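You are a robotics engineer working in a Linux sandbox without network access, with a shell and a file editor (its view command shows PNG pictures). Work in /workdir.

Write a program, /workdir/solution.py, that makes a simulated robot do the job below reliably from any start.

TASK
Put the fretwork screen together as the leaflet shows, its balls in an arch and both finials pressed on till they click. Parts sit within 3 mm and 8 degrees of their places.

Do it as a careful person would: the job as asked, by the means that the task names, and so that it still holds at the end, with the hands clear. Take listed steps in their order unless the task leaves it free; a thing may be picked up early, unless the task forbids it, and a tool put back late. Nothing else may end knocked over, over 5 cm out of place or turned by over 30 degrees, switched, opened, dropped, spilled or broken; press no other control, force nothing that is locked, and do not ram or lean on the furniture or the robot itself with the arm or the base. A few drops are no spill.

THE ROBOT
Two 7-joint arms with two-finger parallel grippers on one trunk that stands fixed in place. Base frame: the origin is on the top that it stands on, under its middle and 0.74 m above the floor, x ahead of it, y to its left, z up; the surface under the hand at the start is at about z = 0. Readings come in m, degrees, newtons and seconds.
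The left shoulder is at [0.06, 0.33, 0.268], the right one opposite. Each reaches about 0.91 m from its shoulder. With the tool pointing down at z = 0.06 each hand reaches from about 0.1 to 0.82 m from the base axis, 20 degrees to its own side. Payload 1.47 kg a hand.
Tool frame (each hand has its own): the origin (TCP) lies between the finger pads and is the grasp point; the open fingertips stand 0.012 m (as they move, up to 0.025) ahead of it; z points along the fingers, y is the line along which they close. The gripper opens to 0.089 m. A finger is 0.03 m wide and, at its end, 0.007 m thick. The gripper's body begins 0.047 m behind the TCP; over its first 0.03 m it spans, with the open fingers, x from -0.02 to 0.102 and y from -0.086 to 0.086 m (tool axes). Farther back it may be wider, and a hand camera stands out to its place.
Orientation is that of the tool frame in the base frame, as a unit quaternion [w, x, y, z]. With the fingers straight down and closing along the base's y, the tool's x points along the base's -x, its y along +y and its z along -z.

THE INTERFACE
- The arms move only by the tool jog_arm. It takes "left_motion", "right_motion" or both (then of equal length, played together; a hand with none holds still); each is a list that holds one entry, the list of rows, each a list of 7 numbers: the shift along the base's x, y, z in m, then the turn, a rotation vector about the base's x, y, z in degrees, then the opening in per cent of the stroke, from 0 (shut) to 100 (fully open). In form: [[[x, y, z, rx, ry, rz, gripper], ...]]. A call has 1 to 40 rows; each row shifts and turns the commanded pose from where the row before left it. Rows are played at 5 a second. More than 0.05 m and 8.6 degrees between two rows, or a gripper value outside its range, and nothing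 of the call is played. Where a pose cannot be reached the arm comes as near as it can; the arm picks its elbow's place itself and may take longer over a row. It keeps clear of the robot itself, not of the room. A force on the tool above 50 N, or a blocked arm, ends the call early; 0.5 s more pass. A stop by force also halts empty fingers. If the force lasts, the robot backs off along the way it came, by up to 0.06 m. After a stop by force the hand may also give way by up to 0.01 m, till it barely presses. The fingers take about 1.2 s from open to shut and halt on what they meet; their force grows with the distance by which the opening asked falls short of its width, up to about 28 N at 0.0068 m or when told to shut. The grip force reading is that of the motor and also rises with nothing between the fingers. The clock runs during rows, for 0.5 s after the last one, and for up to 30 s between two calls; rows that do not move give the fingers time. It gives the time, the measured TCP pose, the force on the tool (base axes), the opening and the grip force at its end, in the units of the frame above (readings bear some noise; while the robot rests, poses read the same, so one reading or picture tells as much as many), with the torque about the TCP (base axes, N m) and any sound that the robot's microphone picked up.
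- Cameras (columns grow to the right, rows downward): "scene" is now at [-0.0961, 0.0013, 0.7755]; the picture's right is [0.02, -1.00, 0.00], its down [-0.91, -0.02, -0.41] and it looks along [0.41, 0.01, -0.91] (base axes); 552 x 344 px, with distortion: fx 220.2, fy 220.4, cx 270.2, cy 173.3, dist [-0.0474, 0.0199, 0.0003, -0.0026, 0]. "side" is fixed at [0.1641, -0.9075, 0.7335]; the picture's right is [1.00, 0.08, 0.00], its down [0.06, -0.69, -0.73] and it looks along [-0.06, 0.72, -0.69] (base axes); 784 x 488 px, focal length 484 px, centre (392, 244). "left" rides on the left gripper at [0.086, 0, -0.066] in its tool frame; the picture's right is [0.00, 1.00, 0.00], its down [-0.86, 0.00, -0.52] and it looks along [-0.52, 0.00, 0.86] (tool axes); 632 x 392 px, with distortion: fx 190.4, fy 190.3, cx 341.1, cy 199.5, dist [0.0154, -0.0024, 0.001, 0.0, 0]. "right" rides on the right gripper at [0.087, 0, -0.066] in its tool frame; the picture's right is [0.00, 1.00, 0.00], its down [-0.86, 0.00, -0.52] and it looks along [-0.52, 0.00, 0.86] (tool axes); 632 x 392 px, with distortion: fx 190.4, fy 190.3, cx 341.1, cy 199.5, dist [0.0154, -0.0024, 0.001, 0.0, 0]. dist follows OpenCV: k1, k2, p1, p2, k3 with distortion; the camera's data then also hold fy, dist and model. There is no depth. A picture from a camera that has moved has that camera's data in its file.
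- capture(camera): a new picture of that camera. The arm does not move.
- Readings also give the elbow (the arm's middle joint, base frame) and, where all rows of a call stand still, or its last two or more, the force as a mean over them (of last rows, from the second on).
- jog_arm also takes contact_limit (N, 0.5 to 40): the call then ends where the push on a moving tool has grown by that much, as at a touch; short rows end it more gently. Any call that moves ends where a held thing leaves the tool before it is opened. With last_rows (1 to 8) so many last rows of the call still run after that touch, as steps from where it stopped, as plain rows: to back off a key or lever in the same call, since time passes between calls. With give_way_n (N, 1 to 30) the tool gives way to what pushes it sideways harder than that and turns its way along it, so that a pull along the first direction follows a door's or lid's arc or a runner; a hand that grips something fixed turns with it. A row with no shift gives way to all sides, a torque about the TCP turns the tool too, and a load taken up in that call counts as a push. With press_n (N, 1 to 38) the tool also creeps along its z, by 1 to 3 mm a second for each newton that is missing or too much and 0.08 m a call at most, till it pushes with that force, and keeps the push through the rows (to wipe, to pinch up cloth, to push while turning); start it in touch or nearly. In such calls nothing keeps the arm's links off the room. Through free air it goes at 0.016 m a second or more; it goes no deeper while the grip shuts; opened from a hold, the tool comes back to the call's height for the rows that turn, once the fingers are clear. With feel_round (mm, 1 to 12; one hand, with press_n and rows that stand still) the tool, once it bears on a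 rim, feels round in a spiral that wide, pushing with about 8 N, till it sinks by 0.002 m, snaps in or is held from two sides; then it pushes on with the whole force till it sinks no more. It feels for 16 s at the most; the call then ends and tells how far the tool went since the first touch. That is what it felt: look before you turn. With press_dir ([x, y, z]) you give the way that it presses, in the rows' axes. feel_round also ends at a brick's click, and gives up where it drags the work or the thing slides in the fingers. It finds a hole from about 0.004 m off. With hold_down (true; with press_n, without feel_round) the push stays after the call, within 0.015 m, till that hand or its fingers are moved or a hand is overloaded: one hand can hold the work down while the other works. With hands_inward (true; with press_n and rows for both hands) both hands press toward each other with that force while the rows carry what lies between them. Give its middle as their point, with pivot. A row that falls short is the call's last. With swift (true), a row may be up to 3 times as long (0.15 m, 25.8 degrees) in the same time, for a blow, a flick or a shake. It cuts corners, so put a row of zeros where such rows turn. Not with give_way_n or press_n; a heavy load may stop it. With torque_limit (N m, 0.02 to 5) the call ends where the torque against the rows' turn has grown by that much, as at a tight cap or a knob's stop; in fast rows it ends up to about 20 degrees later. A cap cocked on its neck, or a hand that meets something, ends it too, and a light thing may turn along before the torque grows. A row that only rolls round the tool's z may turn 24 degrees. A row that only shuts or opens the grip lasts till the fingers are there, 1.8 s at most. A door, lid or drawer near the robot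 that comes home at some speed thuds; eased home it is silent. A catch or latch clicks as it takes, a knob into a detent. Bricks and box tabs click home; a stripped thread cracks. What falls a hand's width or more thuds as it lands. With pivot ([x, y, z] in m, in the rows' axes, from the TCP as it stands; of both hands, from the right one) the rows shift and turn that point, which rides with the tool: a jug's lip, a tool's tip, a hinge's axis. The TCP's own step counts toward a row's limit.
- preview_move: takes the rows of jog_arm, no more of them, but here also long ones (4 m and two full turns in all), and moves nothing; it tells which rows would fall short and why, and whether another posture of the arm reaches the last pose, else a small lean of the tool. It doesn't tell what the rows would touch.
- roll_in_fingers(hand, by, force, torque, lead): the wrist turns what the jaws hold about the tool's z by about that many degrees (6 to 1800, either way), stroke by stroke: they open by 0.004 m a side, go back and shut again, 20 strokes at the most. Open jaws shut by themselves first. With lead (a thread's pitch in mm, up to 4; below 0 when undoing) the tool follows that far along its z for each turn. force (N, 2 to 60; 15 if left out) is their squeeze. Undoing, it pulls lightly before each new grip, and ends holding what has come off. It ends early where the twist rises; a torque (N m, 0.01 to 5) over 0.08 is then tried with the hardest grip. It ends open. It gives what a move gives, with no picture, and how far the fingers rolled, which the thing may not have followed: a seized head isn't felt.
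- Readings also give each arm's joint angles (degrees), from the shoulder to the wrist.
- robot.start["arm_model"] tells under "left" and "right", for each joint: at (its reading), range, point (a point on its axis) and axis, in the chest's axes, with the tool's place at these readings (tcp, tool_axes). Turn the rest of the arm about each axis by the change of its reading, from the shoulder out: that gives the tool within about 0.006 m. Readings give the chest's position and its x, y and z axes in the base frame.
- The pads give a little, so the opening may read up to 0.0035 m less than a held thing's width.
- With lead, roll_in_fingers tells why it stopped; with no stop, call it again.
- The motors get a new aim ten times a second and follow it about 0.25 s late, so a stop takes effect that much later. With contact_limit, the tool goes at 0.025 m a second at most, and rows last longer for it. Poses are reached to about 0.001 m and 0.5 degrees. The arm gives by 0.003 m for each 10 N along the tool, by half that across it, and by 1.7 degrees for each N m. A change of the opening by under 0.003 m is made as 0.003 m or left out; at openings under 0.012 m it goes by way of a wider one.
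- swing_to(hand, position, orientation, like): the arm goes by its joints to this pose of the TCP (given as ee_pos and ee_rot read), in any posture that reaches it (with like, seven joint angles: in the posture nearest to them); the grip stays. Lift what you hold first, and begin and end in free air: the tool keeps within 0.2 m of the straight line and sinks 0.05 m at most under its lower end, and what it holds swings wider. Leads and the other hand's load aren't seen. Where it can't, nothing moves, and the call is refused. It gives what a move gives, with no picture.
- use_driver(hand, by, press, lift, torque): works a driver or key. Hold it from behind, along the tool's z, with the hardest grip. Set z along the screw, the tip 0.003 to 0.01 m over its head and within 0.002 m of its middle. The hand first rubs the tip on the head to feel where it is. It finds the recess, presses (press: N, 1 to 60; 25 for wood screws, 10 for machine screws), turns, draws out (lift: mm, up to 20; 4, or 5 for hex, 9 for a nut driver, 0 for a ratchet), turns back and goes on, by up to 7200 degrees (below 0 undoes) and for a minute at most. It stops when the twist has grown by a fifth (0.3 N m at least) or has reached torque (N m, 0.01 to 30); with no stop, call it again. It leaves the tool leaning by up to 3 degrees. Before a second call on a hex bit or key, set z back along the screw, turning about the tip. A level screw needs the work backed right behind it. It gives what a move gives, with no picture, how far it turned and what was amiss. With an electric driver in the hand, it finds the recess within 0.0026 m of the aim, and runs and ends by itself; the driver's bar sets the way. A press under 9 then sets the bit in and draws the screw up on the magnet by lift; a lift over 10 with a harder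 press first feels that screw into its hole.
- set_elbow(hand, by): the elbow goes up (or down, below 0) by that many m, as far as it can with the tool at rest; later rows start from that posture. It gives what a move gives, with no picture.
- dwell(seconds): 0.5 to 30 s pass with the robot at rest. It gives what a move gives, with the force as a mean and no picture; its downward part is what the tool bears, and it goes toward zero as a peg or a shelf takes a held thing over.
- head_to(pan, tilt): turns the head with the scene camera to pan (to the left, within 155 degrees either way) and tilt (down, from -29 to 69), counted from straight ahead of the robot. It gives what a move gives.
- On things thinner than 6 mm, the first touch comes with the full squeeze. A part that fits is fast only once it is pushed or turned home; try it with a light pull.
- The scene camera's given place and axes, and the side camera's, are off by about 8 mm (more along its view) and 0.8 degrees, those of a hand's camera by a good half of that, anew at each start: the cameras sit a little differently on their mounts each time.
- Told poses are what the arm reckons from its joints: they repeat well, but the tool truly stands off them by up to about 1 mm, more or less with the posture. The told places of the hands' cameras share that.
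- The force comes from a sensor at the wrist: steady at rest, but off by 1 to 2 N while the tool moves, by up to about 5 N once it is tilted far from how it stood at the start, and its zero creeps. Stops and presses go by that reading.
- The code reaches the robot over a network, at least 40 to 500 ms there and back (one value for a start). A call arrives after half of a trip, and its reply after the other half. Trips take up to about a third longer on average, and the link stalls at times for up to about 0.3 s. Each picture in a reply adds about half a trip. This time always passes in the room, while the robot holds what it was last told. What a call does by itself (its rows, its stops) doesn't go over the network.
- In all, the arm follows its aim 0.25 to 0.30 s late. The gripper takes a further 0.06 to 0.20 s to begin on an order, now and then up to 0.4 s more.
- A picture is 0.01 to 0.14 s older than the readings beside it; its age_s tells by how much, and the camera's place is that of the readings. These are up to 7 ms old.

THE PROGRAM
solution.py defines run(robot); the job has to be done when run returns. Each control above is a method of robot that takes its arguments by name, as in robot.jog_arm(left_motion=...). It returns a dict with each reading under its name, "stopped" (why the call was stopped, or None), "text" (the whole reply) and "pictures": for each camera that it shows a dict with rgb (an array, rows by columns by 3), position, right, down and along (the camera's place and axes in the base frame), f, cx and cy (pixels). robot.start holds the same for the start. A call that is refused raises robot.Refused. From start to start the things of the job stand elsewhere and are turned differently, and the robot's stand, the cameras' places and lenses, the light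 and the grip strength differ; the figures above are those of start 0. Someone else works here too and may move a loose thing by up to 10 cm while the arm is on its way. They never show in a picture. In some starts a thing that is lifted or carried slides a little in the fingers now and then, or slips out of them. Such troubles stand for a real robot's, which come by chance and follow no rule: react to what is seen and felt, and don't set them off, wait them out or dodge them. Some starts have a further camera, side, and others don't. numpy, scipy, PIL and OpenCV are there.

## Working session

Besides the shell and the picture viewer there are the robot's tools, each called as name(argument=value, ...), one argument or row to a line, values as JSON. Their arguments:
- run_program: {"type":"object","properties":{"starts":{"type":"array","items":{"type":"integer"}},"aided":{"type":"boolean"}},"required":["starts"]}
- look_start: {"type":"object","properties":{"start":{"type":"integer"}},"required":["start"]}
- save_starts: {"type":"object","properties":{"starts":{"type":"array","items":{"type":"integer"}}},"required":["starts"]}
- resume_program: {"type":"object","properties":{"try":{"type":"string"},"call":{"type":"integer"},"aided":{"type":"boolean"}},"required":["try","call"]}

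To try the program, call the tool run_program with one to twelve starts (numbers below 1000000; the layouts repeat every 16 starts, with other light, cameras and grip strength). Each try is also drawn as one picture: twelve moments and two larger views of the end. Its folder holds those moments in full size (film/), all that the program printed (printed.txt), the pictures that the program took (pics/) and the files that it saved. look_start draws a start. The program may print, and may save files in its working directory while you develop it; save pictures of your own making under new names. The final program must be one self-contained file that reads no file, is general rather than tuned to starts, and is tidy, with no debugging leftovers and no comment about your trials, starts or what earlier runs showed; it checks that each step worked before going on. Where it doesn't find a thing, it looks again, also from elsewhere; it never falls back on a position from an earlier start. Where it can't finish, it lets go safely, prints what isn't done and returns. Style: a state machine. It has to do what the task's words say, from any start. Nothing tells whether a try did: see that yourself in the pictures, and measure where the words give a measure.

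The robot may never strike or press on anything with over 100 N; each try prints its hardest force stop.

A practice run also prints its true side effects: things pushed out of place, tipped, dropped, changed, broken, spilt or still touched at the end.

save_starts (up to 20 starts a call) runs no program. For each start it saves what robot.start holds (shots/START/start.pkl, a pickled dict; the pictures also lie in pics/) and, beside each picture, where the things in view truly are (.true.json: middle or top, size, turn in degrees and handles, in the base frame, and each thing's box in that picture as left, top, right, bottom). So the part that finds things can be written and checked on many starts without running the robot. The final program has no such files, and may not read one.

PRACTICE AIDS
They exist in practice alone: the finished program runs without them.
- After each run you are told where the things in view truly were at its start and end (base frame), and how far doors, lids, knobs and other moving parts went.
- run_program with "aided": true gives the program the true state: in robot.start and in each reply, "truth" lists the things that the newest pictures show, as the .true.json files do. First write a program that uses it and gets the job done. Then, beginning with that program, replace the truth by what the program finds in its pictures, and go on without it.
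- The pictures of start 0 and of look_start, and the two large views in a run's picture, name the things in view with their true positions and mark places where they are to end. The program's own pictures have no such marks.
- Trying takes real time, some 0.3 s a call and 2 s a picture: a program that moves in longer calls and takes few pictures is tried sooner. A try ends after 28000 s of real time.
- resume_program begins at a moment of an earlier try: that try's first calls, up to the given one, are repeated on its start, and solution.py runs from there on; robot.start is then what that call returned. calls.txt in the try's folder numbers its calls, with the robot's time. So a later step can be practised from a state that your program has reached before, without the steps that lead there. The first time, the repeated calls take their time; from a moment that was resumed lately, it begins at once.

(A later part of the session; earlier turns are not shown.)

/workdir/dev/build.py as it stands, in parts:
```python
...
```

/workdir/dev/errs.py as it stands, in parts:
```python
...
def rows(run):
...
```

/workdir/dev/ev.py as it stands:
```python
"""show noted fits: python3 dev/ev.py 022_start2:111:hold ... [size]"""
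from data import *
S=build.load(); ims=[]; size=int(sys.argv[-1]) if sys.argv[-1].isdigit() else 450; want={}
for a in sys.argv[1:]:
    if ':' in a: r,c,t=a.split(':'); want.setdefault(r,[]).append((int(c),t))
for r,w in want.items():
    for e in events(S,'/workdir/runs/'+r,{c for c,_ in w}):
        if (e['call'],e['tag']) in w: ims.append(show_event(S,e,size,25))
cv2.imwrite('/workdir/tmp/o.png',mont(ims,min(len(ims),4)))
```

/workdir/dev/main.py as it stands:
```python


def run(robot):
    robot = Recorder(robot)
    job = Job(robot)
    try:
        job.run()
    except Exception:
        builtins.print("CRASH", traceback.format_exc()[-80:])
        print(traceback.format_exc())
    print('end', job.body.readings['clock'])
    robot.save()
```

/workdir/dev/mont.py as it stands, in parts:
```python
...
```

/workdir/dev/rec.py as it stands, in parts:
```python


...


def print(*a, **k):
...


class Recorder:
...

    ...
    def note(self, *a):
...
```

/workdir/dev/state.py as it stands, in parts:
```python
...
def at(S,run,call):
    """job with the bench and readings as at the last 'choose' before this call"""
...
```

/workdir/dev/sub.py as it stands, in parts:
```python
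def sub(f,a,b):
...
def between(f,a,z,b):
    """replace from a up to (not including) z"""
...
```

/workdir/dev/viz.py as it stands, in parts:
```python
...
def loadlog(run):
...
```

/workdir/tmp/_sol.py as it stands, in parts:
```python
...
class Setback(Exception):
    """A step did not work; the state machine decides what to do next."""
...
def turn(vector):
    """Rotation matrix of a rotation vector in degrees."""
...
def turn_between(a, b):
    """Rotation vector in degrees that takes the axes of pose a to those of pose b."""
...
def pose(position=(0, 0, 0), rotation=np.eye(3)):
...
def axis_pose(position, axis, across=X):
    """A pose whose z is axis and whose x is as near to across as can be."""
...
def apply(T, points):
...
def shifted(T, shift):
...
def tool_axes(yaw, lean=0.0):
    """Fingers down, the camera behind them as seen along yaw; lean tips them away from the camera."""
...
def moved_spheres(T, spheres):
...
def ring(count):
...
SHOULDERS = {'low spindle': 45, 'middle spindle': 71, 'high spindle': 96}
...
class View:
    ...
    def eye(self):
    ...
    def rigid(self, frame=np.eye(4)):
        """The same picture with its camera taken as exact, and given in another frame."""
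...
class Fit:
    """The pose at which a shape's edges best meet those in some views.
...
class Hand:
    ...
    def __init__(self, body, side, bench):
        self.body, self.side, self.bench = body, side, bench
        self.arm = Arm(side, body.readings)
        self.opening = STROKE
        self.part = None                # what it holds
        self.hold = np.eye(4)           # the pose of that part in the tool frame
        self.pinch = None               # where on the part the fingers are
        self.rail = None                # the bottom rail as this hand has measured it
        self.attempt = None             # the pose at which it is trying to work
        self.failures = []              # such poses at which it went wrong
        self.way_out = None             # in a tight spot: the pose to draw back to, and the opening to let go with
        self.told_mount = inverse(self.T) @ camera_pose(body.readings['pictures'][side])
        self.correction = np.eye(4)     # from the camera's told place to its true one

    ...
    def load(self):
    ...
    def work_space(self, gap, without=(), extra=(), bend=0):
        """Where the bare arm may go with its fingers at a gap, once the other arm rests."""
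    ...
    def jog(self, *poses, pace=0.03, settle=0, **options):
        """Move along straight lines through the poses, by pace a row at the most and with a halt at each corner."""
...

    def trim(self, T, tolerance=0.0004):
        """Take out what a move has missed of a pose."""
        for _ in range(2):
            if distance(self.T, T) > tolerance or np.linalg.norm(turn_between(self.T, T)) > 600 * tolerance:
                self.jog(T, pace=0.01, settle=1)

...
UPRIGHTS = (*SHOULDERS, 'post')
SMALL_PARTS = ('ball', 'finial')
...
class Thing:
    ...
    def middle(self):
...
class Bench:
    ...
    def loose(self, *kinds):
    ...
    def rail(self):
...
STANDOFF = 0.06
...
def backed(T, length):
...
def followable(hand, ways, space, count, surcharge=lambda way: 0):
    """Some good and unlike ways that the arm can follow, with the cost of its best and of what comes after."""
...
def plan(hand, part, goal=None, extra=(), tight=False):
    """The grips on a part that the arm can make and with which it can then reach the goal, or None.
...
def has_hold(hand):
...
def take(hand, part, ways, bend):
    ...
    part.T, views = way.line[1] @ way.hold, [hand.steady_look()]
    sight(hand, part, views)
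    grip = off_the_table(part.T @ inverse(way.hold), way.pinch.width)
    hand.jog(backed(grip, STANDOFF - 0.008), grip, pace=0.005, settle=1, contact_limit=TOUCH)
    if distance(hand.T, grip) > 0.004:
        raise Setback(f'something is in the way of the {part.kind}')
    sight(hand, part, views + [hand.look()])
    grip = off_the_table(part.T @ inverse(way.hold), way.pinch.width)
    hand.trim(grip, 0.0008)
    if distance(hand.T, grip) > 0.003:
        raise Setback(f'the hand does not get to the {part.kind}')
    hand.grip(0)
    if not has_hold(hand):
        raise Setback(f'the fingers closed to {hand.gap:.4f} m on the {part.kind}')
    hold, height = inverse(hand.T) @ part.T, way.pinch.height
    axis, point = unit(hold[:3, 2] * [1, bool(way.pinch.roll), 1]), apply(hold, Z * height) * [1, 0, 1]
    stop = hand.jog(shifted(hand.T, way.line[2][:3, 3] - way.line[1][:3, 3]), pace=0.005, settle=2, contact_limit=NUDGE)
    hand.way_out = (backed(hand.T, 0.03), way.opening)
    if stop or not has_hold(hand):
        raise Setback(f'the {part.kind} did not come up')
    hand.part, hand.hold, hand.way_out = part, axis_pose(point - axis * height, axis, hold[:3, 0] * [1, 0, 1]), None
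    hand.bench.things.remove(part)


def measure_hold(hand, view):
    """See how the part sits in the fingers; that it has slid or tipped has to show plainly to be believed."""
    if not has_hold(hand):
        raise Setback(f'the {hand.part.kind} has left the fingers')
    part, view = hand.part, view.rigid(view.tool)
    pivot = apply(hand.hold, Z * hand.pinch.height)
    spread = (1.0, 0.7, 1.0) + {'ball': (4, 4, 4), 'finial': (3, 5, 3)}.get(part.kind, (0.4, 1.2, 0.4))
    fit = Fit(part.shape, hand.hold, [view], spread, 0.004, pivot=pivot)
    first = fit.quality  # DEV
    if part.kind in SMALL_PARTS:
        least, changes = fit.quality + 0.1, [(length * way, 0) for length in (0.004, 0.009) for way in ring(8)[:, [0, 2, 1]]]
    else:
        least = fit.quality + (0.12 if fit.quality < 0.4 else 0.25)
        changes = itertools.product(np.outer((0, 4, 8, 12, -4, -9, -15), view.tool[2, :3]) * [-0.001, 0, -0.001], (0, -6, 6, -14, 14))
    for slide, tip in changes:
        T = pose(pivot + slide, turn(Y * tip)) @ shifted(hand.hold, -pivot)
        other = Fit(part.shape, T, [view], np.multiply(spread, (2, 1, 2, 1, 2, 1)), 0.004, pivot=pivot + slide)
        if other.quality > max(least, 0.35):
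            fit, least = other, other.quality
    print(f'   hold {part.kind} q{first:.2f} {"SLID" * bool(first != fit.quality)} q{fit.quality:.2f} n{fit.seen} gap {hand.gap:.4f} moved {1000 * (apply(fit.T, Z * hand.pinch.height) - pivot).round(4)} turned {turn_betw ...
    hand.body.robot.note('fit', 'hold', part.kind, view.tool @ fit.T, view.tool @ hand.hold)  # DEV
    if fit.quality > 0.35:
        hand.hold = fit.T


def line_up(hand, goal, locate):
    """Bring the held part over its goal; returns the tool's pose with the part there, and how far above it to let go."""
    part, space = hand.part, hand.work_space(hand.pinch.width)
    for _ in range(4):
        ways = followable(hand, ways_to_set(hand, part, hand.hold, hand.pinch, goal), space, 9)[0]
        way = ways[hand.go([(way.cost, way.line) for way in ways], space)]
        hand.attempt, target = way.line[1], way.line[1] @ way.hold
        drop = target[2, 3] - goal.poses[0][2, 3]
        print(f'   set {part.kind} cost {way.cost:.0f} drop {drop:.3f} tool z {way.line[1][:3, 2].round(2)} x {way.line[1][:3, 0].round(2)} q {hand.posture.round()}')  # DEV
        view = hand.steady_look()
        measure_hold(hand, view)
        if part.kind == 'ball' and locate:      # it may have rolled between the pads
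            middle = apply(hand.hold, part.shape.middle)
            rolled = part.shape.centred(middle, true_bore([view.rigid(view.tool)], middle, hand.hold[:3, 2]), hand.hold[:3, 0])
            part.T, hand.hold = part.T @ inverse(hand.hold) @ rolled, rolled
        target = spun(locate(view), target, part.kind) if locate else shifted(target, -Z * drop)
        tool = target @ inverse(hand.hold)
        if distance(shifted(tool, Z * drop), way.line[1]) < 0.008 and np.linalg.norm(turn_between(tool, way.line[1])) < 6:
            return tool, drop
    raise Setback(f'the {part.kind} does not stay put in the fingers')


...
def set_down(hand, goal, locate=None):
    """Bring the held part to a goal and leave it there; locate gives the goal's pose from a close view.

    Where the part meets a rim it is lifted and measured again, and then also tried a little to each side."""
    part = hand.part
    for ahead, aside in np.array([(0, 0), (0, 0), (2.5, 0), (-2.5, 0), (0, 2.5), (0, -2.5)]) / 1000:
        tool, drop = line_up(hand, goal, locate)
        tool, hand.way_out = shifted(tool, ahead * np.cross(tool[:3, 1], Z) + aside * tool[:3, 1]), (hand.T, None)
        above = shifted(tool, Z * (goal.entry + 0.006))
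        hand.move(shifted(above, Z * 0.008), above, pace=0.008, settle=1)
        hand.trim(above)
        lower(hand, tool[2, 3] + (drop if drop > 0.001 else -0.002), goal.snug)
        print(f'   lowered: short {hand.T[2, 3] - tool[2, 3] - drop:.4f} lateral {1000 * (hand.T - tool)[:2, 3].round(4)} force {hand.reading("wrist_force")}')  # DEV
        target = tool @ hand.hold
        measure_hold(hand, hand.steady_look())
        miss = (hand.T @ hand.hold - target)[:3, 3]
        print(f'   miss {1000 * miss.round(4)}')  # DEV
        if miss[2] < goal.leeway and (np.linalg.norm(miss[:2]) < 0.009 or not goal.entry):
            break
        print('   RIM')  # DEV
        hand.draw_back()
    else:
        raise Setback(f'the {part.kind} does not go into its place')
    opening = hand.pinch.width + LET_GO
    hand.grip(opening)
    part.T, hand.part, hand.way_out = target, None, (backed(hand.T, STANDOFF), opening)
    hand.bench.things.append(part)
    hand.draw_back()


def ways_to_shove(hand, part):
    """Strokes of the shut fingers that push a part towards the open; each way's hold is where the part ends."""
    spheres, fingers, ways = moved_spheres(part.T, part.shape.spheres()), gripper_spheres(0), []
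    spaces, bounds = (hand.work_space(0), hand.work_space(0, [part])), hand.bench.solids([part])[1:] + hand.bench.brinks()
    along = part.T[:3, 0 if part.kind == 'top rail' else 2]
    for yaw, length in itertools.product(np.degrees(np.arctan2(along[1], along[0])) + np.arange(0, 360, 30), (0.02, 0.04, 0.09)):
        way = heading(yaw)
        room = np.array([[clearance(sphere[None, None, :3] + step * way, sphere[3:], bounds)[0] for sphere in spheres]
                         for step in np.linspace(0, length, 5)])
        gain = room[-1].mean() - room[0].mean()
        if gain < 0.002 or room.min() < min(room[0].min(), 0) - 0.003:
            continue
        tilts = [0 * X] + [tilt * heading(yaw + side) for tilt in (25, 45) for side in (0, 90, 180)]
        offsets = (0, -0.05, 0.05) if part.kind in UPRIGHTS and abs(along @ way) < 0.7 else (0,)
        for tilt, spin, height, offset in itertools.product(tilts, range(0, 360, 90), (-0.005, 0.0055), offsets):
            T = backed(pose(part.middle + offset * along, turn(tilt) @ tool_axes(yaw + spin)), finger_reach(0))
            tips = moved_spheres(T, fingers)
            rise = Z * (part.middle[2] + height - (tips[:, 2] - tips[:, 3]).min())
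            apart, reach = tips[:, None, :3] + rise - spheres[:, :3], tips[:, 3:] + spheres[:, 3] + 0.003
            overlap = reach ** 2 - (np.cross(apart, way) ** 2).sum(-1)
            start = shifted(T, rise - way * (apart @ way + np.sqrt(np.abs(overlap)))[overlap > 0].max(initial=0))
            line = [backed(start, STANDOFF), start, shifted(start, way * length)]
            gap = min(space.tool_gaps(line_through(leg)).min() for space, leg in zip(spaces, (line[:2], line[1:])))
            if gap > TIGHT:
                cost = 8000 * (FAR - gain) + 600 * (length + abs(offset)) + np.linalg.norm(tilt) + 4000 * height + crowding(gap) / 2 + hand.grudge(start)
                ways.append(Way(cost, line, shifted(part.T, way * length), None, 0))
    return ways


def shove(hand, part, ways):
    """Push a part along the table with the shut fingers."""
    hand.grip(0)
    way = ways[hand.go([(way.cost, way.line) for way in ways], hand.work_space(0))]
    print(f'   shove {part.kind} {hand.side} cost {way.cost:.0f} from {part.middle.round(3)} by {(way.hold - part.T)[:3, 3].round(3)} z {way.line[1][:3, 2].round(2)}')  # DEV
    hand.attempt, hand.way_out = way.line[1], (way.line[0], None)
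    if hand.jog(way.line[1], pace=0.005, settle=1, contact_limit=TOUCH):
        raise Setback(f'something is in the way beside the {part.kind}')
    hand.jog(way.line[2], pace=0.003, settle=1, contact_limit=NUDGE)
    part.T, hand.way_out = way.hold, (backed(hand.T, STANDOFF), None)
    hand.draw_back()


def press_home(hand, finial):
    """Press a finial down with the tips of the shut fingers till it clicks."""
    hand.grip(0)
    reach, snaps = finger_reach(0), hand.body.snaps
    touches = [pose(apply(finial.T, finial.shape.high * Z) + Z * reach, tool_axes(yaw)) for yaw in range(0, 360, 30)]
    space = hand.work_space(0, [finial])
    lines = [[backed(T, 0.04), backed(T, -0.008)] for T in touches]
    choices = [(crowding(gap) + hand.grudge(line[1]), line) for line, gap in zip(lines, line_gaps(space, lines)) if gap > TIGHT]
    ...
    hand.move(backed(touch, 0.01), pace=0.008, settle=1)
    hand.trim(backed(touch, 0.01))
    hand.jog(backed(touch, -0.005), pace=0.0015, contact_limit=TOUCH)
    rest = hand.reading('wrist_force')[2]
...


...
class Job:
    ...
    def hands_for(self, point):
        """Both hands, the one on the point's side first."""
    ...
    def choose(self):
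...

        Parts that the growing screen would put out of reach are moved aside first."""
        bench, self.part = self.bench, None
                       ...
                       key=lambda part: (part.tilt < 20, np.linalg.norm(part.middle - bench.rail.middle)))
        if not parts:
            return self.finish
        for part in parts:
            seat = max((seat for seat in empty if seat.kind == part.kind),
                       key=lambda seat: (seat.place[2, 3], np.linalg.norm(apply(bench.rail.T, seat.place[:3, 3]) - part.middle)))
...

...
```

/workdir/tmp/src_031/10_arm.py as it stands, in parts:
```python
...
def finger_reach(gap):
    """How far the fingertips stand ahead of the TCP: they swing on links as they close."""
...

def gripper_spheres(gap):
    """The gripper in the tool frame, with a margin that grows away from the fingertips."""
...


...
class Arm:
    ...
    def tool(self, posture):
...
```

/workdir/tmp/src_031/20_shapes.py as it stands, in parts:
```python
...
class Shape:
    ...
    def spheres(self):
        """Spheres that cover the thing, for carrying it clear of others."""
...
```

```bash
cd /workdir/dev; cat > /tmp/h4.py <<'E'
import sys,glob,os; sys.path.insert(0,'/workdir/dev')
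from viz import *
np.set_printoptions(precision=2,suppress=True,linewidth=200)
res=[]
for d in sorted(glob.glob('/workdir/runs/029_*')+glob.glob('/workdir/runs/03*_*')):
    if not os.path.exists(d+'/log.pkl'): continue
    log=[e for e in loadlog(d)[1:] if e[0]!='note' and e[0]!='preview_move']; last={}; hist=[]
    for name,kw,r in log:
        if isinstance(r,str) or name=='capture': hist.append(None) if name=='capture' else None; continue
        if name=='jog_arm':
            side='left' if 'left_motion' in kw else 'right'; rows=np.array(kw[side+'_motion'][0])
            if side+'_ee_pos' in last:
                hist.append(dict(a=np.array(last[side+'_ee_pos']),b=np.array(r[side+'_ee_pos']),s=rows[:,:3].sum(0),n=len(rows),cl=kw.get('contact_limit'),stop=r['stopped'],f=r[side+'_wrist_force']))
                h=hist[-1]
                if h['cl']==5.0 and abs(h['s'][:2]).max()<1e-9 and h['s'][2]<-0.012:
                    k=len(hist)-2; tr=[]
                    while hist[k] and np.linalg.norm(hist[k]['s'])<0.004 and hist[k]['n']<=2: tr.insert(0,hist[k]); k-=1
                    if hist[k]:
                        goal=hist[k]['a']+hist[k]['s']
                        res.append((d[-12:],len(tr),1000*(hist[k]['b']-goal)[:2],1000*(h['a']-goal)[:2],1000*(h['b']-goal)[:2],1000*sum((t['s'][:2] for t in tr),np.zeros(2)),h['b'][2]-h['a'][2],h['s'][2],h['f']))
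        last.update(r)
pickle.dump(res,open('/workdir/tmp/h4.pkl','wb'))
for n in (0,1,2):
    v=[r for r in res if r[1]==n and (r[7]<-0.04 or r[6]>-0.012)]
    print(n,len(v),*[np.percentile([np.linalg.norm(r[i]) for r in v],[50,90,100]) for i in (2,3,4,5)])
v=[r for r in res if r[1]>0 and r[7]<-0.03]
A=np.array([np.r_[r[2],r[5]] for r in v]); B=np.array([r[4] for r in v])
print(len(v),np.linalg.lstsq(np.column_stack([A[:,:2].ravel(),A[:,2:].ravel()]),B.ravel(),rcond=None)[0])
E
python3 /tmp/h4.py
```

```text
0 13 [0.2  0.29 0.34] [0.2  0.29 0.34] [0.76 0.92 0.93] [0. 0. 0.]
1 15 [0.29 0.7  0.89] [0.22 0.31 0.38] [0.52 1.   1.02] [0.29 0.7  0.89]
2 193 [0.5  0.87 1.2 ] [0.53 0.97 1.3 ] [0.52 0.91 1.61] [0.54 1.   1.51]
171 [0.33 0.63]
```

```bash
cd /workdir/dev; cat > /tmp/h4.py <<'E'
import sys,glob,os; sys.path.insert(0,'/workdir/dev')
from viz import *
from scipy.spatial.transform import Rotation as Ro
np.set_printoptions(precision=2,suppress=True,linewidth=200)
res=[]
Q=lambda q:Ro.from_quat(np.roll(q,-1))
L=np.array([0,0,-.125])
for d in sorted(glob.glob('/workdir/runs/029_*')+glob.glob('/workdir/runs/03*_*')):
    if not os.path.exists(d+'/log.pkl'): continue
    log=[e for e in loadlog(d)[1:] if e[0]!='note' and e[0]!='preview_move']; last={}; hist=[]
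    for name,kw,r in log:
        if isinstance(r,str) or name=='capture': hist.append(None) if name=='capture' else None; continue
        if name=='jog_arm':
            side='left' if 'left_motion' in kw else 'right'; rows=np.array(kw[side+'_motion'][0])
            if side+'_ee_pos' in last:
                rot=Ro.identity()
                for w in rows[:,3:6]: rot=Ro.from_rotvec(np.radians(w))*rot
                hist.append(dict(a=np.array(last[side+'_ee_pos']),b=np.array(r[side+'_ee_pos']),ra=Q(last[side+'_ee_rot']),rb=Q(r[side+'_ee_rot']),rot=rot,s=rows[:,:3].sum(0),n=len(rows),cl=kw.get('contact_limit'),stop=r['stopped'],f=r[side+'_wrist_force']))
                h=hist[-1]
                if h['cl']==5.0 and abs(h['s'][:2]).max()<1e-9 and h['s'][2]<-0.012 and h['a'][2]>.13:
                    k=len(hist)-2; tr=[]
                    while hist[k] and np.linalg.norm(hist[k]['s'])<0.004 and hist[k]['n']<=2: tr.insert(0,hist[k]); k-=1
                    if hist[k]:
                        goal=hist[k]['a']+hist[k]['s']; gr=hist[k]['rot']*hist[k]['ra']
                        E=lambda p,r:1000*np.r_[(p-goal)[:2],np.cross((r*gr.inv()).as_rotvec(),L)[:2]]
                        T=1000*sum((np.r_[t['s'][:2],np.cross(t['rot'].as_rotvec(),L)[:2]] for t in tr),np.zeros(4))
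                        res.append((d[-12:],len(tr),E(hist[k]['b'],hist[k]['rb']),E(h['a'],h['ra']),E(h['b'],h['rb']),T,h['b'][2]-h['a'][2],h['s'][2],h['f']))
        last.update(r)
foot=lambda e:e[:2]+e[2:]
for n in (0,1,2):
    v=[r for r in res if r[1]==n and r[7]>-0.03]
    if v: print(n,len(v),*[np.percentile([np.linalg.norm(foot(r[i])) for r in v],[50,90,100]) for i in (2,3,4,5)])
v=[r for r in res if r[1]>0 and r[7]>-0.03]
for f in (lambda e:e[:2],lambda e:e[2:],foot):
    A=np.column_stack([np.ravel([f(r[i]) for r in v]) for i in (2,5)]); B=np.ravel([f(r[4]) for r in v]); c=np.linalg.lstsq(A,B,rcond=None)[0]
    print(len(v),c,'rms pre',A[:,0].std(),'end',B.std(),'resid',(B-A@c).std(),'no trim',(B-A[:,1]*c[1]).std(),'half',(B-A[:,1]*c[1]/2).std())
E
python3 /tmp/h4.py
```

```text
0 22 [0.31 0.65 0.75] [0.31 0.65 0.75] [0.59 0.99 1.28] [0. 0. 0.]
1 18 [0.54 1.04 1.23] [0.38 0.57 0.8 ] [0.41 0.76 0.94] [0.54 1.04 1.23]
2 250 [0.71 1.22 2.16] [0.75 1.38 2.18] [0.67 1.25 2.47] [0.84 1.37 3.13]
268 [0.27 0.54] rms pre 0.4276116759276384 end 0.40439511758024776 resid 0.3452205236072783 no trim 0.3639597944486018 half 0.36114305134329877
268 [0.24 0.61] rms pre 0.3967892658691453 end 0.4389507846469501 resid 0.36477549948286414 no trim 0.3766016097109366 half 0.38448533243295396
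268 [0.34 0.58] rms pre 0.5757040935129796 end 0.5664864950729938 resid 0.47271742659100036 no trim 0.510815256143215 half 0.5036469916083197
```

```bash
cd /workdir; cat src/60_bench.py
```

```text
# ----------------------------------------------------------------------------- what is on the table

TALLEST_PART = 0.19
LEAFLET_HEIGHT = 0.265
UPRIGHTS = (*SHOULDERS, 'post')
SMALL_PARTS = ('ball', 'finial')
LONG_PARTS = (*UPRIGHTS, 'top rail')
PART_KINDS = (*LONG_PARTS, *SMALL_PARTS)
FLAT_THINGS = ('board', 'block', 'jig', 'bottom rail', 'top rail')
CONVINCING = 0.55       # the least quality of a fit that counts as seeing a thing


class Thing:
    """A part or a fixture; seat is where on the screen it has been set in."""

    def __init__(self, kind, T, quality=1.0):
        self.kind, self.T, self.quality, self.seat = kind, T, quality, None
        self.stays_in_reach = False     # known to be within reach when the screen stands

    @property
    def shape(self):
        return SHAPES[self.kind]

    @property
    def middle(self):
        return apply(self.T, self.shape.middle)

    @property
    def tilt(self):
        tilt = angle(self.T[:3, 2], Z)
        return min(tilt, 180 - tilt) if self.kind in ('ball', 'top rail') else tilt

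    @property
    def stands_in_hole(self):
        return self.kind in UPRIGHTS and self.tilt < 20

    def solids(self):
        return self.shape.solids(self.T, 0.006 if self.kind == 'leaflet' else 0.0)


class Seat:
    """A part's place on the screen; entry is how far above it the part first meets what takes it."""

    def __init__(self, step, kind, x, height, entry):
        self.step, self.kind, self.entry = step, kind, entry
        self.place = pose((x / 1000, 0, height))
        self.part = None
        self.home = False       # whether that part needs no more pressing

    def receive(self, part, clicked=False):
        self.part, part.seat, self.home = part, self, clicked or self.kind != 'finial'


def leaflet_seats():
    """The leaflet's steps: spindles in an arch, posts, balls, top rail, finials."""
    arch = ('low spindle', 'middle spindle', 'high spindle', 'middle spindle', 'low spindle')
    return ([Seat(0, kind, x, 0.007, TENON) for kind, x in zip(arch, SPINDLE_HOLES)]
            + [Seat(1, 'post', x, 0.007, TENON) for x in POST_HOLES]
            + [Seat(2, 'ball', x, 0.007 + SHOULDERS[kind] / 1000, 0.157 - SHOULDERS[kind] / 1000) for kind, x in zip(arch, SPINDLE_HOLES)]
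            + [Seat(3, 'top rail', 0, 0.151, 0.032)]
            + [Seat(4, 'finial', x, 0.169, 0.014) for x in POST_HOLES])


class Bench:
    """What is known of the table and of the things on it."""

    def __init__(self):
        self.edges = []         # of the table: (pose, is a wall, margin)
        self.things = []
        self.seats = leaflet_seats()
        self.surveyed = False

    def of_kind(self, *kinds):
        return [thing for thing in self.things if thing.kind in kinds]

    def loose(self, *kinds):
        return [thing for thing in self.of_kind(*kinds) if thing.seat is None]

    def wanted(self, *kinds):
        """The kind of each part that the screen still lacks and whose place is not known."""
        return [kind for kind in kinds for _ in range(sum(seat.kind == kind for seat in self.seats) - len(self.of_kind(kind)))]

    def neighbours(self, part):
        """The other parts that lie close beside one."""
        spheres = moved_spheres(part.T, part.shape.spheres())
        return [other for other in self.loose(*PART_KINDS) if other is not part and not other.stands_in_hole
                and clearance(spheres[None, :, :3], spheres[:, 3], other.solids())[0] < 0.02]

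    def put(self, kind, T):
        """Note the pose of a thing of which there is only one."""
        self.things = [thing for thing in self.things if thing.kind != kind] + [Thing(kind, T)]

    @property
    def rail(self):
        return self.of_kind('bottom rail')[0]

    def room(self):
        """The table, the walls and the mast; low down, fingers may feel their way a little past the table's edge."""
        walls = [Solid(edge @ pose((0.25 + back - margin, 0, 1 + foot)), (0.5, 4, 2))
                 for edge, wall, margin in self.edges if wall for back, foot in ((0, 0.09), (0.015, -0.2))]
        return [slab((-0.3, -1.2, -0.2), (1.0, 1.2, 0))] + walls + MAST

    def brinks(self):
        """Where no part should be pushed: past the table's edges and in among the robot's columns."""
        return ([Solid(edge @ pose(X * 0.25), (0.5, 4, 4)) for edge, _, _ in self.edges]
                + [slab((-0.5, -0.33, 0), (0.09, 0.33, 1)), slab((-0.5, -1, 0), (0, 1, 1))]
                + [Solid(pose(column.T[:3, 3] * [1, 1, 0]), radius=0.11) for column in COLUMNS[::2]])

    def screens(self, without=()):
        """What can stand in the way of a look."""
        return MAST + [solid for thing in self.things if thing not in without and thing.kind != 'peg' for solid in thing.solids()]

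    def solids(self, without=()):
        """What can stand in the way of a move."""
        if self.surveyed:
            return self.room() + [solid for thing in self.things if thing not in without for solid in thing.solids()]
        leaflets = [solid for thing in self.of_kind('leaflet') for solid in thing.shape.solids(thing.T, 0.03)]
        return self.room() + [slab((0.05, -1, 0), (0.7, 1, TALLEST_PART))] + (leaflets or [slab((0.4, -1, 0), (0.7, 1, LEAFLET_HEIGHT + 0.01))])

    def finished_screen(self):
        return [solid for seat in self.seats for solid in SHAPES[seat.kind].solids(self.rail.T @ seat.place)]

    def is_behind_screen(self, part):
        """Whether a part lies between the robot and the place of the screen."""
        along, across, _ = apply(inverse(self.rail.T), part.middle)
        return abs(along) < 0.2 and across > 0

    def covers(self, thing, points, margin=0.0):
        """Which points lie over or under a flat thing."""
        return np.any([solid.distances(points * [1, 1, 0] + Z * solid.T[2, 3]) < margin for solid in thing.solids()], 0)

    def ground(self, near=(0.3, 0), radius=0.9, step=0.004):
        """Points on the table, and on the flat things on it, round a place."""
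        points = lattice((-0.17, 0.65, step), (-0.9, 0.9, step), 0).reshape(-1, 3)
        points = points[np.linalg.norm(points[:, :2] - near[:2], axis=1) < radius]
        for edge, _, _ in self.edges:
            points = points[apply(inverse(edge), points)[:, 0] < 0.01]
        for thing in sorted(self.of_kind(*FLAT_THINGS), key=lambda thing: thing.middle[2]):
            points[self.covers(thing, points), 2] = thing.middle[2] + thing.shape.high[2] / 2
        return points

    # --- reading pictures

    def fit(self, thing, views, shift=3.0, T=None, shape=None):
        """Fit a thing that lies about, or another pose or shape in its stead; it may be off by shift mm."""
        T, shape = thing.T if T is None else T, shape or thing.shape
        if thing.kind in SMALL_PARTS:
            spread, pivot = (shift, shift, 1.5, 8, 8, 8), None
        elif thing.stands_in_hole:
            spread, pivot = (shift, shift, 0.5, 0.5, 0.5, 6), T[:3, 3]
        elif thing.kind in UPRIGHTS or abs(T[2, 3]) > 0.002:
            spread, pivot = (shift, shift, 3, 4, 4, 4), None
        else:
            spread, pivot = (shift, shift, 0.3, 0.1, 0.1, 0.5 * shift), None
        return Fit(shape, T, views, spread, 0.0013 * shift, self.screens([thing]), pivot)

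    def find_plank(self, kind, views, near=(0.3, 0), radius=0.9):
        """Look for the top rail, the board or the block, flat on the table."""
        shape, best = SHAPES[kind], None
        others = [thing for thing in self.things if thing.kind != kind]
        covered = [solid for thing in others for solid in thing.shape.solids(thing.T, 0.002) if thing.kind not in ('jig', 'peg')]
        for score, T in plank_poses(views, shape.colour, shape.high, 2, covered, near, radius):
            thing = Thing(kind, T)
            fit = self.fit(thing, witnesses(views, thing.middle + 0.015 * Z, self.screens(self.of_kind(*UPRIGHTS, kind)), 5), 7)
            print(f'   {kind} {score:.2f} q{fit.quality:.2f} {fit.T[:2, 3].round(3)}')  # DEV
            if score > 0.3 and fit.quality > (0.6 if kind == 'top rail' else 0.3) and (best is None or score + fit.quality > best[0]):
                best = (score + fit.quality, fit.T)
        if best:
            self.put(kind, best[1])

    def find_block(self, views):
        """The full block lies under the middle of the uprights, along their rows."""
        places = np.array([thing.T[:2, 3] for thing in self.loose(*UPRIGHTS) if thing.stands_in_hole])
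        if len(places) > 3:
            along = np.linalg.svd(places - places.mean(0))[2][0]
            self.put('block', axis_pose((*places.mean(0), 0), Z, (*along, 0)))
            self.find_plank('block', views, places.mean(0), 0.012)

    def find_pegs(self, views):
        """The board may lie either way round; its pegs tell which."""
        for board in self.of_kind('board'):
            ways = [apply(board.T @ flat_pose(0, 0, 0, yaw), np.array(PEGS) / 1000) for yaw in (0, 180)]
            places = max(ways, key=lambda way: sightings(views, SHAPES['peg'], [Z], way + 0.005 * Z).sum())
            self.things = [thing for thing in self.things if thing.kind != 'peg'] + [Thing('peg', pose(place)) for place in places]

    def find_uprights(self, views, near=(0.3, 0), radius=0.9):
        """Look for the spindles and posts that are wanted, standing in the block."""
        kinds = self.wanted(*UPRIGHTS)
        places = self.ground(near, radius) * [1, 1, 0]
        for thing in self.of_kind(*UPRIGHTS, 'leaflet', 'bottom rail'):
            places = places[~self.covers(thing, places, 0.015)]
        found = [Thing('high spindle', pose(place + 0.007 * Z))
                 for place in upright_places(views, places, len(kinds), self.screens(self.of_kind('block')))]
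        self.things += found
        for shift in (6, 3):
            fits = [self.upright_fits(thing, views, shift) for thing in found]
            costs = np.array([[-fit[kind].quality for kind in kinds] for fit in fits]).reshape(len(found), len(kinds))
            for i, j in zip(*linear_sum_assignment(costs)):
                found[i].kind, found[i].T, found[i].quality = kinds[j], fits[i][kinds[j]].T, -costs[i, j]
        for thing, fit in zip(found, fits):  # DEV
            print('   upright', thing.kind, thing.T[:2, 3].round(4), [round(f.quality, 2) for f in fit.values()], round(yaw_of(thing.T) % 90))  # DEV
        self.things = [thing for thing in self.things if thing not in found or thing.quality > 0.45]

    def upright_fits(self, thing, views, shift):
        views = witnesses(views, thing.middle, MAST, 6)
        fits = {kind: self.fit(thing, views, shift, shape=SHAPES[kind]) for kind in SHOULDERS}
        posts = [self.fit(thing, views, shift, thing.T @ flat_pose(0, 0, 0, yaw), SHAPES['post']) for yaw in (0, 22, 45, 68)]
        return {**fits, 'post': max(posts, key=lambda fit: fit.quality)}

    def is_sure(self, thing, views):
        """Whether a find needs no closer look; with three close views it may be a little less plain."""
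        ranges = [np.linalg.norm(view.eye - thing.middle) for view in witnesses(views, thing.middle + 0.005 * Z, self.screens(), 3)]
        return len(ranges) > 1 and ranges[0] < 0.5 and thing.quality > CONVINCING - 0.1 * (len(ranges) == 3 and ranges[2] < 0.32)

    def find_fallen(self, views):
        """Look for wanted long parts that lie or lean somewhere; returns the places of doubtful ones."""
        floors = [Solid(edge @ pose(X * 2), (4, 8, 0.002)) for edge, wall, _ in self.edges if not wall] + [slab((-4, -4, -0.002), (-0.15, 4, 0))]
        known = [solid for thing in self.things if thing.shape.colour == 'red' for solid in thing.shape.solids(thing.T, 0.004)]
        length = max(SHAPES[kind].length for kind in self.wanted(*LONG_PARTS))
        points = self.ground(step=0.004)[:, None] + np.outer(np.r_[0.005:0.03:0.005, 0.03:min(0.7 * length, 0.2):0.008], Z)
        points = stray_red(views, points.reshape(-1, 3), known + floors, self.screens())
        found = [self.fallen_part(ends, witnesses(views, np.mean(ends, 0) + 0.01 * Z, self.screens(), 5))
                 for ends in sticks_among(points, length, 4)]
        found.sort(key=lambda thing: -thing.quality)
        for thing in found:  # DEV
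            print('   fallen', thing.kind, thing.middle.round(4), round(thing.tilt, 1), round(thing.quality, 2))  # DEV
        if found and self.is_sure(found[0], views):
            self.things.append(found[0])
            return self.find_fallen(views) if self.wanted(*LONG_PARTS) else []
        return [thing.middle for thing in found[:2] if thing.quality > 0.25]

    def fallen_part(self, ends, views):
        """The wanted long part that best explains something red between two ends."""
        things, span, along = [], np.linalg.norm(ends[1] - ends[0]), unit(ends[1] - ends[0])
        for kind in sorted(set(self.wanted(*LONG_PARTS))):
            across, lack = unit(np.cross(Z, along)), min(abs(SHAPES[kind].length - span), 0.1)
            turns = ((np.cross(along, across), along), (across, along)) if kind == 'top rail' else ((along, Z), (-along, Z))
            slides = np.linspace(0, lack, 1 + int(lack / 0.012))
            for axes, slide in itertools.product(turns, slides - slides.mean()):
                thing = Thing(kind, SHAPES[kind].centred(np.mean(ends, 0) + slide * along, *axes))
                thing.T = self.fit(thing, views, 7).T
                fit = self.fit(thing, views)
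                things.append(Thing(kind, fit.T, fit.quality))
        return max(things, key=lambda thing: thing.quality)

    def find_small_parts(self, views, spot):
        """Look for the balls and finials that are wanted; returns the places of doubtful ones.

        A ball is doubtful while its bore is not plain, unless it lies at the spot that the views were taken for."""
        screens, places = self.screens(), self.ground(step=0.0025)
        for thing in self.things:
            if thing.kind not in (*FLAT_THINGS, 'peg') and thing.shape.solids(thing.T)[0].low[2] < 0.03:
                places = places[~self.covers(thing, places, 0.008 if thing.kind != 'leaflet' else -0.03)]
        pale = places[colour_map(views, 'pale', places + 0.017 * Z, screens) > 0.2]
        places = places[KDTree(pale).query(places, distance_upper_bound=0.008)[0] < 1]
        guesses = []
        for kind, axes, height in (('ball', [Z], 0.0165), ('finial', [Z], 0.02), ('finial', unit(ring(18) - 0.1 * Z), 0.0125)):
            if self.wanted(kind):
                scores = sightings(views, SHAPES[kind], axes, places + height * Z, screens)
                guesses += [(kind, places[i] + height * Z, axes[scores[i].argmax()])
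                            for i in peaks(places, scores.max(1, initial=0), 0.02, 0.2, 4 + len(self.wanted(*SMALL_PARTS)))]
        found = [self.small_part(kind, middle, axis, witnesses(views, middle, screens, 5)) for kind, middle, axis in guesses]
        doubtful = []
        for thing in sorted(found, key=lambda thing: -thing.quality):
            apart = all(np.linalg.norm(other.middle - thing.middle) > 0.024 for other in self.of_kind(*SMALL_PARTS) + doubtful)
            if apart and thing.quality > 0.3:  # DEV
                print('   small', thing.kind, thing.middle.round(4), round(thing.tilt), round(thing.quality, 2))  # DEV
            if apart and thing.quality > 0.3 and self.wanted(thing.kind):
                plain = (thing.kind != 'ball' or np.linalg.norm(thing.middle[:2] - spot[:2]) < 0.03
                         or bore_evidence(witnesses(views, thing.middle, screens, 5), thing.middle, thing.T[None, :3, 2])[0] > 0.35)
                (self.things if plain and self.is_sure(thing, views) else doubtful).append(thing)
        return [thing.middle for thing in doubtful[:3]]

    def small_part(self, kind, middle, axis, views):
        """Make the best of a guess at a ball or a finial; a single view counts for little."""
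        if kind == 'ball':
            axes = [dome(6)[bore_evidence(views, middle, dome(6)).argmax()]]
        else:
            axes = [axis, axis * [-1, -1, 1]][:1 + (axis[2] < 0.5)]
        things = [Thing(kind, SHAPES[kind].centred(middle, axis)) for axis in axes]
        fit = max((self.fit(thing, views) for thing in things), key=lambda fit: fit.quality)
        return Thing(kind, fit.T, fit.quality * (1 if len(views) > 1 else 0.4))

    def review(self, views, near=(0.3, 0), radius=0.9):
        """Forget what the views no longer bear out round a place, and look for all that is missing there.

        Returns the places that are worth a closer look."""
        for thing in self.loose(*PART_KINDS, 'block', 'board'):
            seen = witnesses(views, thing.middle + 0.003 * Z, self.screens([thing]))
            if np.linalg.norm(thing.middle[:2] - near[:2]) < radius and len(seen) > 1:
                fit = self.fit(thing, seen)
                print(f'   review {thing.kind} {thing.middle.round(3)} q{fit.quality:.2f}')  # DEV
                if fit.quality < 0.35:
                    self.things.remove(thing)
        if self.wanted(*UPRIGHTS):
            self.find_uprights(views, near, radius)
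        if not self.of_kind('block'):
            self.find_block(views)
        for kind in ('top rail', 'block', 'board'):
            if not self.of_kind(kind):
                self.find_plank(kind, views, near, radius)
                if kind == 'board':
                    self.find_pegs(views)
        return ((self.find_fallen(views) if self.wanted(*LONG_PARTS) else [])
                + (self.find_small_parts(views, near) if self.wanted(*SMALL_PARTS) else []))

    def free_places(self, part):
        """Poses on the bare table at which a part would lie as it does now, but in the open; the best first."""
        places = self.ground(part.middle, 0.4, 0.02)
        for edge, _, _ in self.edges:
            places = places[apply(inverse(edge), places)[:, 0] < -0.12]
        places, room = places[(places[:, 2] == 0) & (places[:, 0] > self.rail.T[0, 3])], 0.05
        if part.kind == 'top rail':
            lying = [flat_pose(0, 0, 0, yaw_of(thing.T)) for thing in (part, self.rail)]
        else:
            lying = [shifted(part.T, -part.middle * [1, 1, 0] - Z * apply(part.T, part.shape.edges[:, :3])[:, 2].min())]
        poses = np.array([shifted(T, place) for T in lying for place in places])
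        spheres = part.shape.spheres()
        centres = spheres[:, :3] @ np.swapaxes(poses[:, :3, :3], 1, 2) + poses[:, None, :3, 3]
        others = room + clearance(centres, spheres[:, 3] + room, self.solids([part])[1:])
        screen = room + clearance(centres, spheres[:, 3] + room, self.finished_screen())
        costs = np.linalg.norm((poses[:, :3, 3] - part.T[:3, 3])[:, :2], axis=1) - 8 * np.minimum(others, 0.05) - 8 * screen
        return poses[peaks(poses[:, :3, 3], np.where(others > 0.012, -costs, -np.inf), 0.03, -np.inf, 6)]
```

```bash
cd /workdir/dev; cat > /tmp/e1.py <<'E'
import sys; sys.path.insert(0,'/workdir/dev')
from sub import *
between('70','def measure_hold','def line_up','''def measure_hold(hand, view):
    """See how the part sits in the fingers; that it has slid or tipped has to show plainly to be believed."""
    if not has_hold(hand):
        raise Setback(f'the {hand.part.kind} has left the fingers')
    part, view = hand.part, view.rigid(view.tool)
    spread = np.array((1.0, 0.7, 1.0) + {'ball': (4, 4, 4), 'finial': (3, 5, 3)}.get(part.kind, (0.4, 1.2, 0.4)))

    def fitted(hold, slide=np.zeros(3), tip=0, looser=1):
        pivot = apply(hold, Z * hand.pinch.height)
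        T = pose(pivot + slide, turn(Y * tip)) @ shifted(hold, -pivot)
        return Fit(part.shape, T, [view], spread * looser, 0.004, pivot=pivot + slide)
    fit = fitted(hand.hold)
    if part.kind in SMALL_PARTS:
        margin, changes = 0.1, [(length * way, 0) for length in (0.004, 0.009) for way in ring(8)[:, [0, 2, 1]]]
    else:
        as_gripped, margin = fitted(hand.first_hold), 0.25 if part.kind in SHOULDERS else 0.15
        fit = fit if fit.quality > as_gripped.quality + 0.08 else as_gripped
        changes = itertools.product(np.outer((0, 5, 10, 16, 24, -5, -12), view.tool[2, :3]) * [-0.001, 0, -0.001], (0, -6, 6, -14, 14))
    first = fit.quality  # DEV
    other = max((fitted(fit.first, slide, tip, (2, 1, 2, 1, 2, 1)) for slide, tip in changes), key=lambda other: other.quality)
    fit = other if other.quality > fit.quality + margin else fit
    print(f'   hold {part.kind} q{first:.2f} {"SLID" * bool(first != fit.quality)} q{fit.quality:.2f} n{fit.seen} gap {hand.gap:.4f} moved {1000 * (apply(fit.T, Z * hand.pinch.height) - apply(hand.hold, Z * hand.pinch.height)).round(4)} turned {turn_between(hand.hold, fit.T).round(1)}')  # DEV
    hand.body.robot.note('fit', 'hold', part.kind, view.tool @ fit.T, view.tool @ hand.hold)  # DEV
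    if fit.quality > 0.35:
        hand.hold = fit.T


''')
sub('70','''    hand.part, hand.hold, hand.way_out = part, axis_pose(point - axis * height, axis, hold[:3, 0] * [1, 0, 1]), None
''','''    hand.hold = hand.first_hold = axis_pose(point - axis * height, axis, hold[:3, 0] * [1, 0, 1])
    hand.part, hand.way_out = part, None
''')
sub('70','''    hand.trim(grip, 0.0008)
''','''    hand.jog(grip, pace=0.01, settle=1)
''')
sub('70','''        hand.trim(above)
''','')
sub('70','''    hand.trim(backed(touch, 0.01))
''','')
between('50','    def trim','    def grip','')
sub('50','''        self.pinch = None ''','''        self.first_hold = np.eye(4)     # and that pose as it was gripped
        self.pinch = None ''')
sub('70','''            T = backed(pose(part.middle + offset * along, turn(tilt) @ tool_axes(yaw + spin)), finger_reach(0))
            tips = moved_spheres(T, fingers)
            rise = Z * (part.middle[2] + height - (tips[:, 2] - tips[:, 3]).min())
''','''            point = part.middle + offset * along
            T = backed(pose(point, turn(tilt) @ tool_axes(yaw + spin)), finger_reach(0))
            tips = moved_spheres(T, fingers)
            rise = Z * (point[2] + height - (tips[:, 2] - tips[:, 3]).min())
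''')
sub('70','''    part.T, hand.way_out = way.hold, (backed(hand.T, STANDOFF), None)
''','''    part.T, hand.way_out = way.hold, (backed(hand.T, STANDOFF), None)
    hand.failures.append(way.line[1])       # if the part has stayed, the next stroke is to differ
''')
sub('80','''        if not parts:
            return self.finish
''','''        if not parts:
            return self.finish
        parts = [part for part in parts if bench.has_fallen_by_screen(part)] or parts
''')
sub('60','''    def covers(self''','''    def has_fallen_by_screen(self, part):
        return part.kind in UPRIGHTS and not part.stands_in_hole and self.covers(self.rail, part.middle, 0.15)

    def covers(self''')
sub('80','''        Parts that the growing screen would put out of reach are moved aside first."""''','''        Parts that the growing screen would put out of reach are dealt with first."""''')
E
cat sub.py; python3 /tmp/e1.py; cd ..; grep -n "trim" src/*.py; python3 dev/build.py dev/rec.py dev/main.py; grep -n "def gripper_spheres" -A28 src/10_arm.py
```

```text
def sub(f,a,b):
    f=f if '/' in f else __import__('glob').glob('/workdir/src/%s*'%f)[0]
    s=open(f).read(); assert s.count(a)==1,(f,a[:70],s.count(a)); open(f,'w').write(s.replace(a,b))
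def between(f,a,z,b):
    """replace from a up to (not including) z"""
    f=f if '/' in f else __import__('glob').glob('/workdir/src/%s*'%f)[0]
    s=open(f).read(); assert s.count(a)==1,(f,a[:70],s.count(a)); i=s.index(a); j=s.index(z,i+len(a)) if z else len(s); open(f,'w').write(s[:i]+b+s[j:])
30:def gripper_spheres(gap):
31-    """The gripper in the tool frame, with a margin that grows away from the fingertips."""
32-    tip, spheres = finger_reach(gap), []
33-    knuckle = [np.interp(gap, (0, 0.036, 0.053, STROKE), v) for v in ((0.044, 0.06, 0.067, 0.078), (-0.042, -0.047, -0.052, -0.067))]
34-    for s in (-1, 1):
35-        spheres += [(x, s * (gap / 2 + 0.0035), tip - back, 0.004)
36-                    for x in (-0.0115, -0.004, 0.004, 0.0115) for back in (0.0035, 0.011, 0.019, 0.028, 0.038)]
37-        spheres += [(x, s * (gap / 2 + 0.007), tip - back, 0.007) for x in (-0.004, 0.004) for back in (0.017, 0.027, 0.037)]
38-        spheres += [(0, s * y, z, 0.013) for y, z in np.linspace((gap / 2 + 0.011, tip - 0.047), knuckle, 4)]
39-        spheres += [(x, s * y, -0.06, 0.016) for x in (-0.012, 0.012) for y in (0.012, 0.037)]
40-        spheres += [(0, s * 0.026, -0.082, 0.033), (0, s * 0.018, -0.108, 0.041), (0, s * 0.012, -0.14, 0.044),
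41-                    (-0.044, s * 0.016, -0.094, 0.024), (-0.044, s * 0.016, -0.114, 0.024)]
42-    return np.array(spheres + [(0.092, 0, -0.078, 0.025), (0.068, 0, -0.098, 0.014), (0.05, 0, -0.11, 0.014)])
43-
44-
45-def axis_turns(axis, radians):
46-    c, s = np.cos(radians), np.sin(radians)
47-    o, i = np.zeros_like(c), np.ones_like(c)
48-    rows = [c, o, s, o, i, o, -s, o, c] if axis == 'y' else [c, -s, o, s, c, o, o, o, i]
49-    return np.stack(rows, -1).reshape(np.shape(radians) + (3, 3))
50-
51-
52-class Arm:
53-    """Kinematics and shape of one arm.  Postures are rows of seven joint angles."""
54-
55-    def __init__(self, side, start):
56-        model = start['arm_model'][side]
57-        self.shoulder = np.array(start['chest position']) + model['point'][0]
58-        self.limits = np.array(model['range'], float)
```

```bash
cd /workdir/dev; cat > /tmp/s1.py <<'E'
import sys; sys.path.insert(0,'/workdir/dev')
from state import *
S=build.load(); np.set_printoptions(precision=3,suppress=True,linewidth=200)
job=at(S,'031_start59',244); B=job.bench
p=[t for t in B.loose('low spindle') if not t.stands_in_hole][0]
print(p.middle,p.T[:3,2],S.apply(p.T,[[0,0,0],[0,0,.157]]),B.rail.T[:3,3],B.has_fallen_by_screen(p))
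for h in job.hands_for(p.middle):
    for tight in (False,True): print(h.side,tight,bool(S.plan(h,p,tight=tight)))
    ws=S.ways_to_shove(h,p); g=S.followable(h,ws,h.work_space(0),9)[0]; print(len(ws),len(g))
    for w in g[:5]: print(round(w.cost),w.line[1][:3,3],w.line[1][:3,2],'tip',S.apply(w.line[1],S.Z*S.finger_reach(0)),(w.hold-p.T)[:3,3])
E
python3 /tmp/s1.py; python3 ev.py 2>&1 | tail -3; sed -n 1,200p ../runs/031_start59/calls.txt | sed -n 1,3p; grep -n "capture" ../runs/031_start59/calls.txt | awk '$1+0>225 && $1+0<246' | head
```

```text
[ 0.1   -0.252  0.018] [-0.98   0.051 -0.19 ] [[ 0.177 -0.256  0.033]
 [ 0.023 -0.248  0.003]] [ 0.19  -0.151 -0.   ] True
right False False
right True True
67 9
248 [ 0.158 -0.275  0.05 ] [-0.422  0.022 -0.906] tip [ 0.147 -0.275  0.028] [0.002 0.04  0.   ]
251 [ 0.157 -0.283  0.047] [-0.422  0.022 -0.906] tip [ 0.147 -0.283  0.025] [0.002 0.04  0.   ]
268 [ 0.165 -0.275  0.049] [-0.706  0.037 -0.707] tip [ 0.148 -0.274  0.032] [0.002 0.04  0.   ]
271 [ 0.164 -0.284  0.044] [-0.706  0.037 -0.707] tip [ 0.147 -0.283  0.027] [0.002 0.04  0.   ]
300 [ 0.036 -0.24   0.049] [ 0.593 -0.385 -0.707] tip [ 0.051 -0.249  0.032] [0.022 0.034 0.   ]
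left False False
left True True
67 9
248 [ 0.158 -0.275  0.05 ] [-0.422  0.022 -0.906] tip [ 0.147 -0.275  0.028] [0.002 0.04  0.   ]
251 [ 0.157 -0.283  0.047] [-0.422  0.022 -0.906] tip [ 0.147 -0.283  0.025] [0.002 0.04  0.   ]
268 [ 0.165 -0.275  0.049] [-0.706  0.037 -0.707] tip [ 0.148 -0.274  0.032] [0.002 0.04  0.   ]
271 [ 0.164 -0.284  0.044] [-0.706  0.037 -0.707] tip [ 0.147 -0.283  0.027] [0.002 0.04  0.   ]
300 [ 0.036 -0.24   0.049] [ 0.593 -0.385 -0.707] tip [ 0.051 -0.249  0.032] [0.022 0.034 0.   ]
  File "/workdir/dev/mont.py", line 3, in mont
    h=max(i.shape[0] for i in ims); w=max(i.shape[1] for i in ims)
ValueError: max() iterable argument is empty
1 1.3 s jog_arm
2 2.1 s jog_arm
3 4.1 s swing_to
228:228 335.6 s capture
234:234 347.2 s capture
238:238 350.4 s capture
242:242 354.6 s capture
```

```bash
cd /workdir/dev; cat > /tmp/e1.py <<'E'
import sys; sys.path.insert(0,'/workdir/dev')
from sub import *
sub('70','''            tips = moved_spheres(T, fingers)
            rise = Z * (point[2] + height - (tips[:, 2] - tips[:, 3]).min())
            apart, reach = tips[:, None, :3] + rise - spheres[:, :3], tips[:, 3:] + spheres[:, 3] + 0.003
''','''            tool = moved_spheres(T, gripper)
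            rise = Z * (point[2] + height - (tool[:, 2] - tool[:, 3])[gripper[:, 2] > 0].min())
            apart, reach = tool[:, None, :3] + rise - spheres[:, :3], tool[:, 3:] + spheres[:, 3] + 0.003
''')
sub('70','''    spheres, fingers, ways = moved_spheres''','''    spheres, gripper, ways = moved_spheres''')
E
python3 /tmp/e1.py; cd ..; python3 dev/build.py dev/rec.py dev/main.py; python3 /tmp/s1.py | head -9; grep -n "def spheres" -A12 src/20_shapes.py; grep -c shove runs/02[4-9]*/out.txt runs/03*/out.txt | grep -v ":0"
```

```text
[ 0.1   -0.252  0.018] [-0.98   0.051 -0.19 ] [[ 0.177 -0.256  0.033]
 [ 0.023 -0.248  0.003]] [ 0.19  -0.151 -0.   ] True
right False False
right True True
58 7
248 [ 0.158 -0.275  0.05 ] [-0.422  0.022 -0.906] tip [ 0.147 -0.275  0.028] [0.002 0.04  0.   ]
251 [ 0.157 -0.283  0.047] [-0.422  0.022 -0.906] tip [ 0.147 -0.283  0.025] [0.002 0.04  0.   ]
268 [ 0.165 -0.275  0.049] [-0.706  0.037 -0.707] tip [ 0.148 -0.274  0.032] [0.002 0.04  0.   ]
271 [ 0.164 -0.284  0.044] [-0.706  0.037 -0.707] tip [ 0.147 -0.283  0.027] [0.002 0.04  0.   ]
94:    def spheres(self):
95-        """Spheres that cover the thing, for carrying it clear of others."""
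96-        spheres = []
97-        for place, size, radius in self.boxes:
98-            cell = max(min(size), radius)
99-            counts = np.maximum(np.ceil(np.array(size) / cell - 0.01), 1) + (np.array(size) > 0) * (radius > 0)
100-            spans = np.array(size) / 2 - (0 if radius else cell / 2)
101-            spheres += [(*apply(place, centre), radius or 0.75 * cell)
102-                        for centre in itertools.product(*(np.linspace(-s, s, int(n)) for s, n in zip(spans, counts)))]
103-        return np.array(spheres)
104-
105-    def outline(self, eye):
106-        """Edge points seen from eye, their outward normals across the line of sight, their kinds.
runs/025_start10/out.txt:7
runs/025_start11/out.txt:1
runs/025_start13/out.txt:2
runs/025_start3/out.txt:1
runs/028_start13/out.txt:2
runs/029_start16/out.txt:1
runs/029_start3/out.txt:1
runs/031_start51/out.txt:1
runs/031_start59/out.txt:16
```

```bash
cd /workdir; cp -r src tmp/src_032; df -h /workdir | tail -1; du -sh runs
```

```text
/dev/vda        252G  8.3G   73G  11% /
6.0G	runs
```

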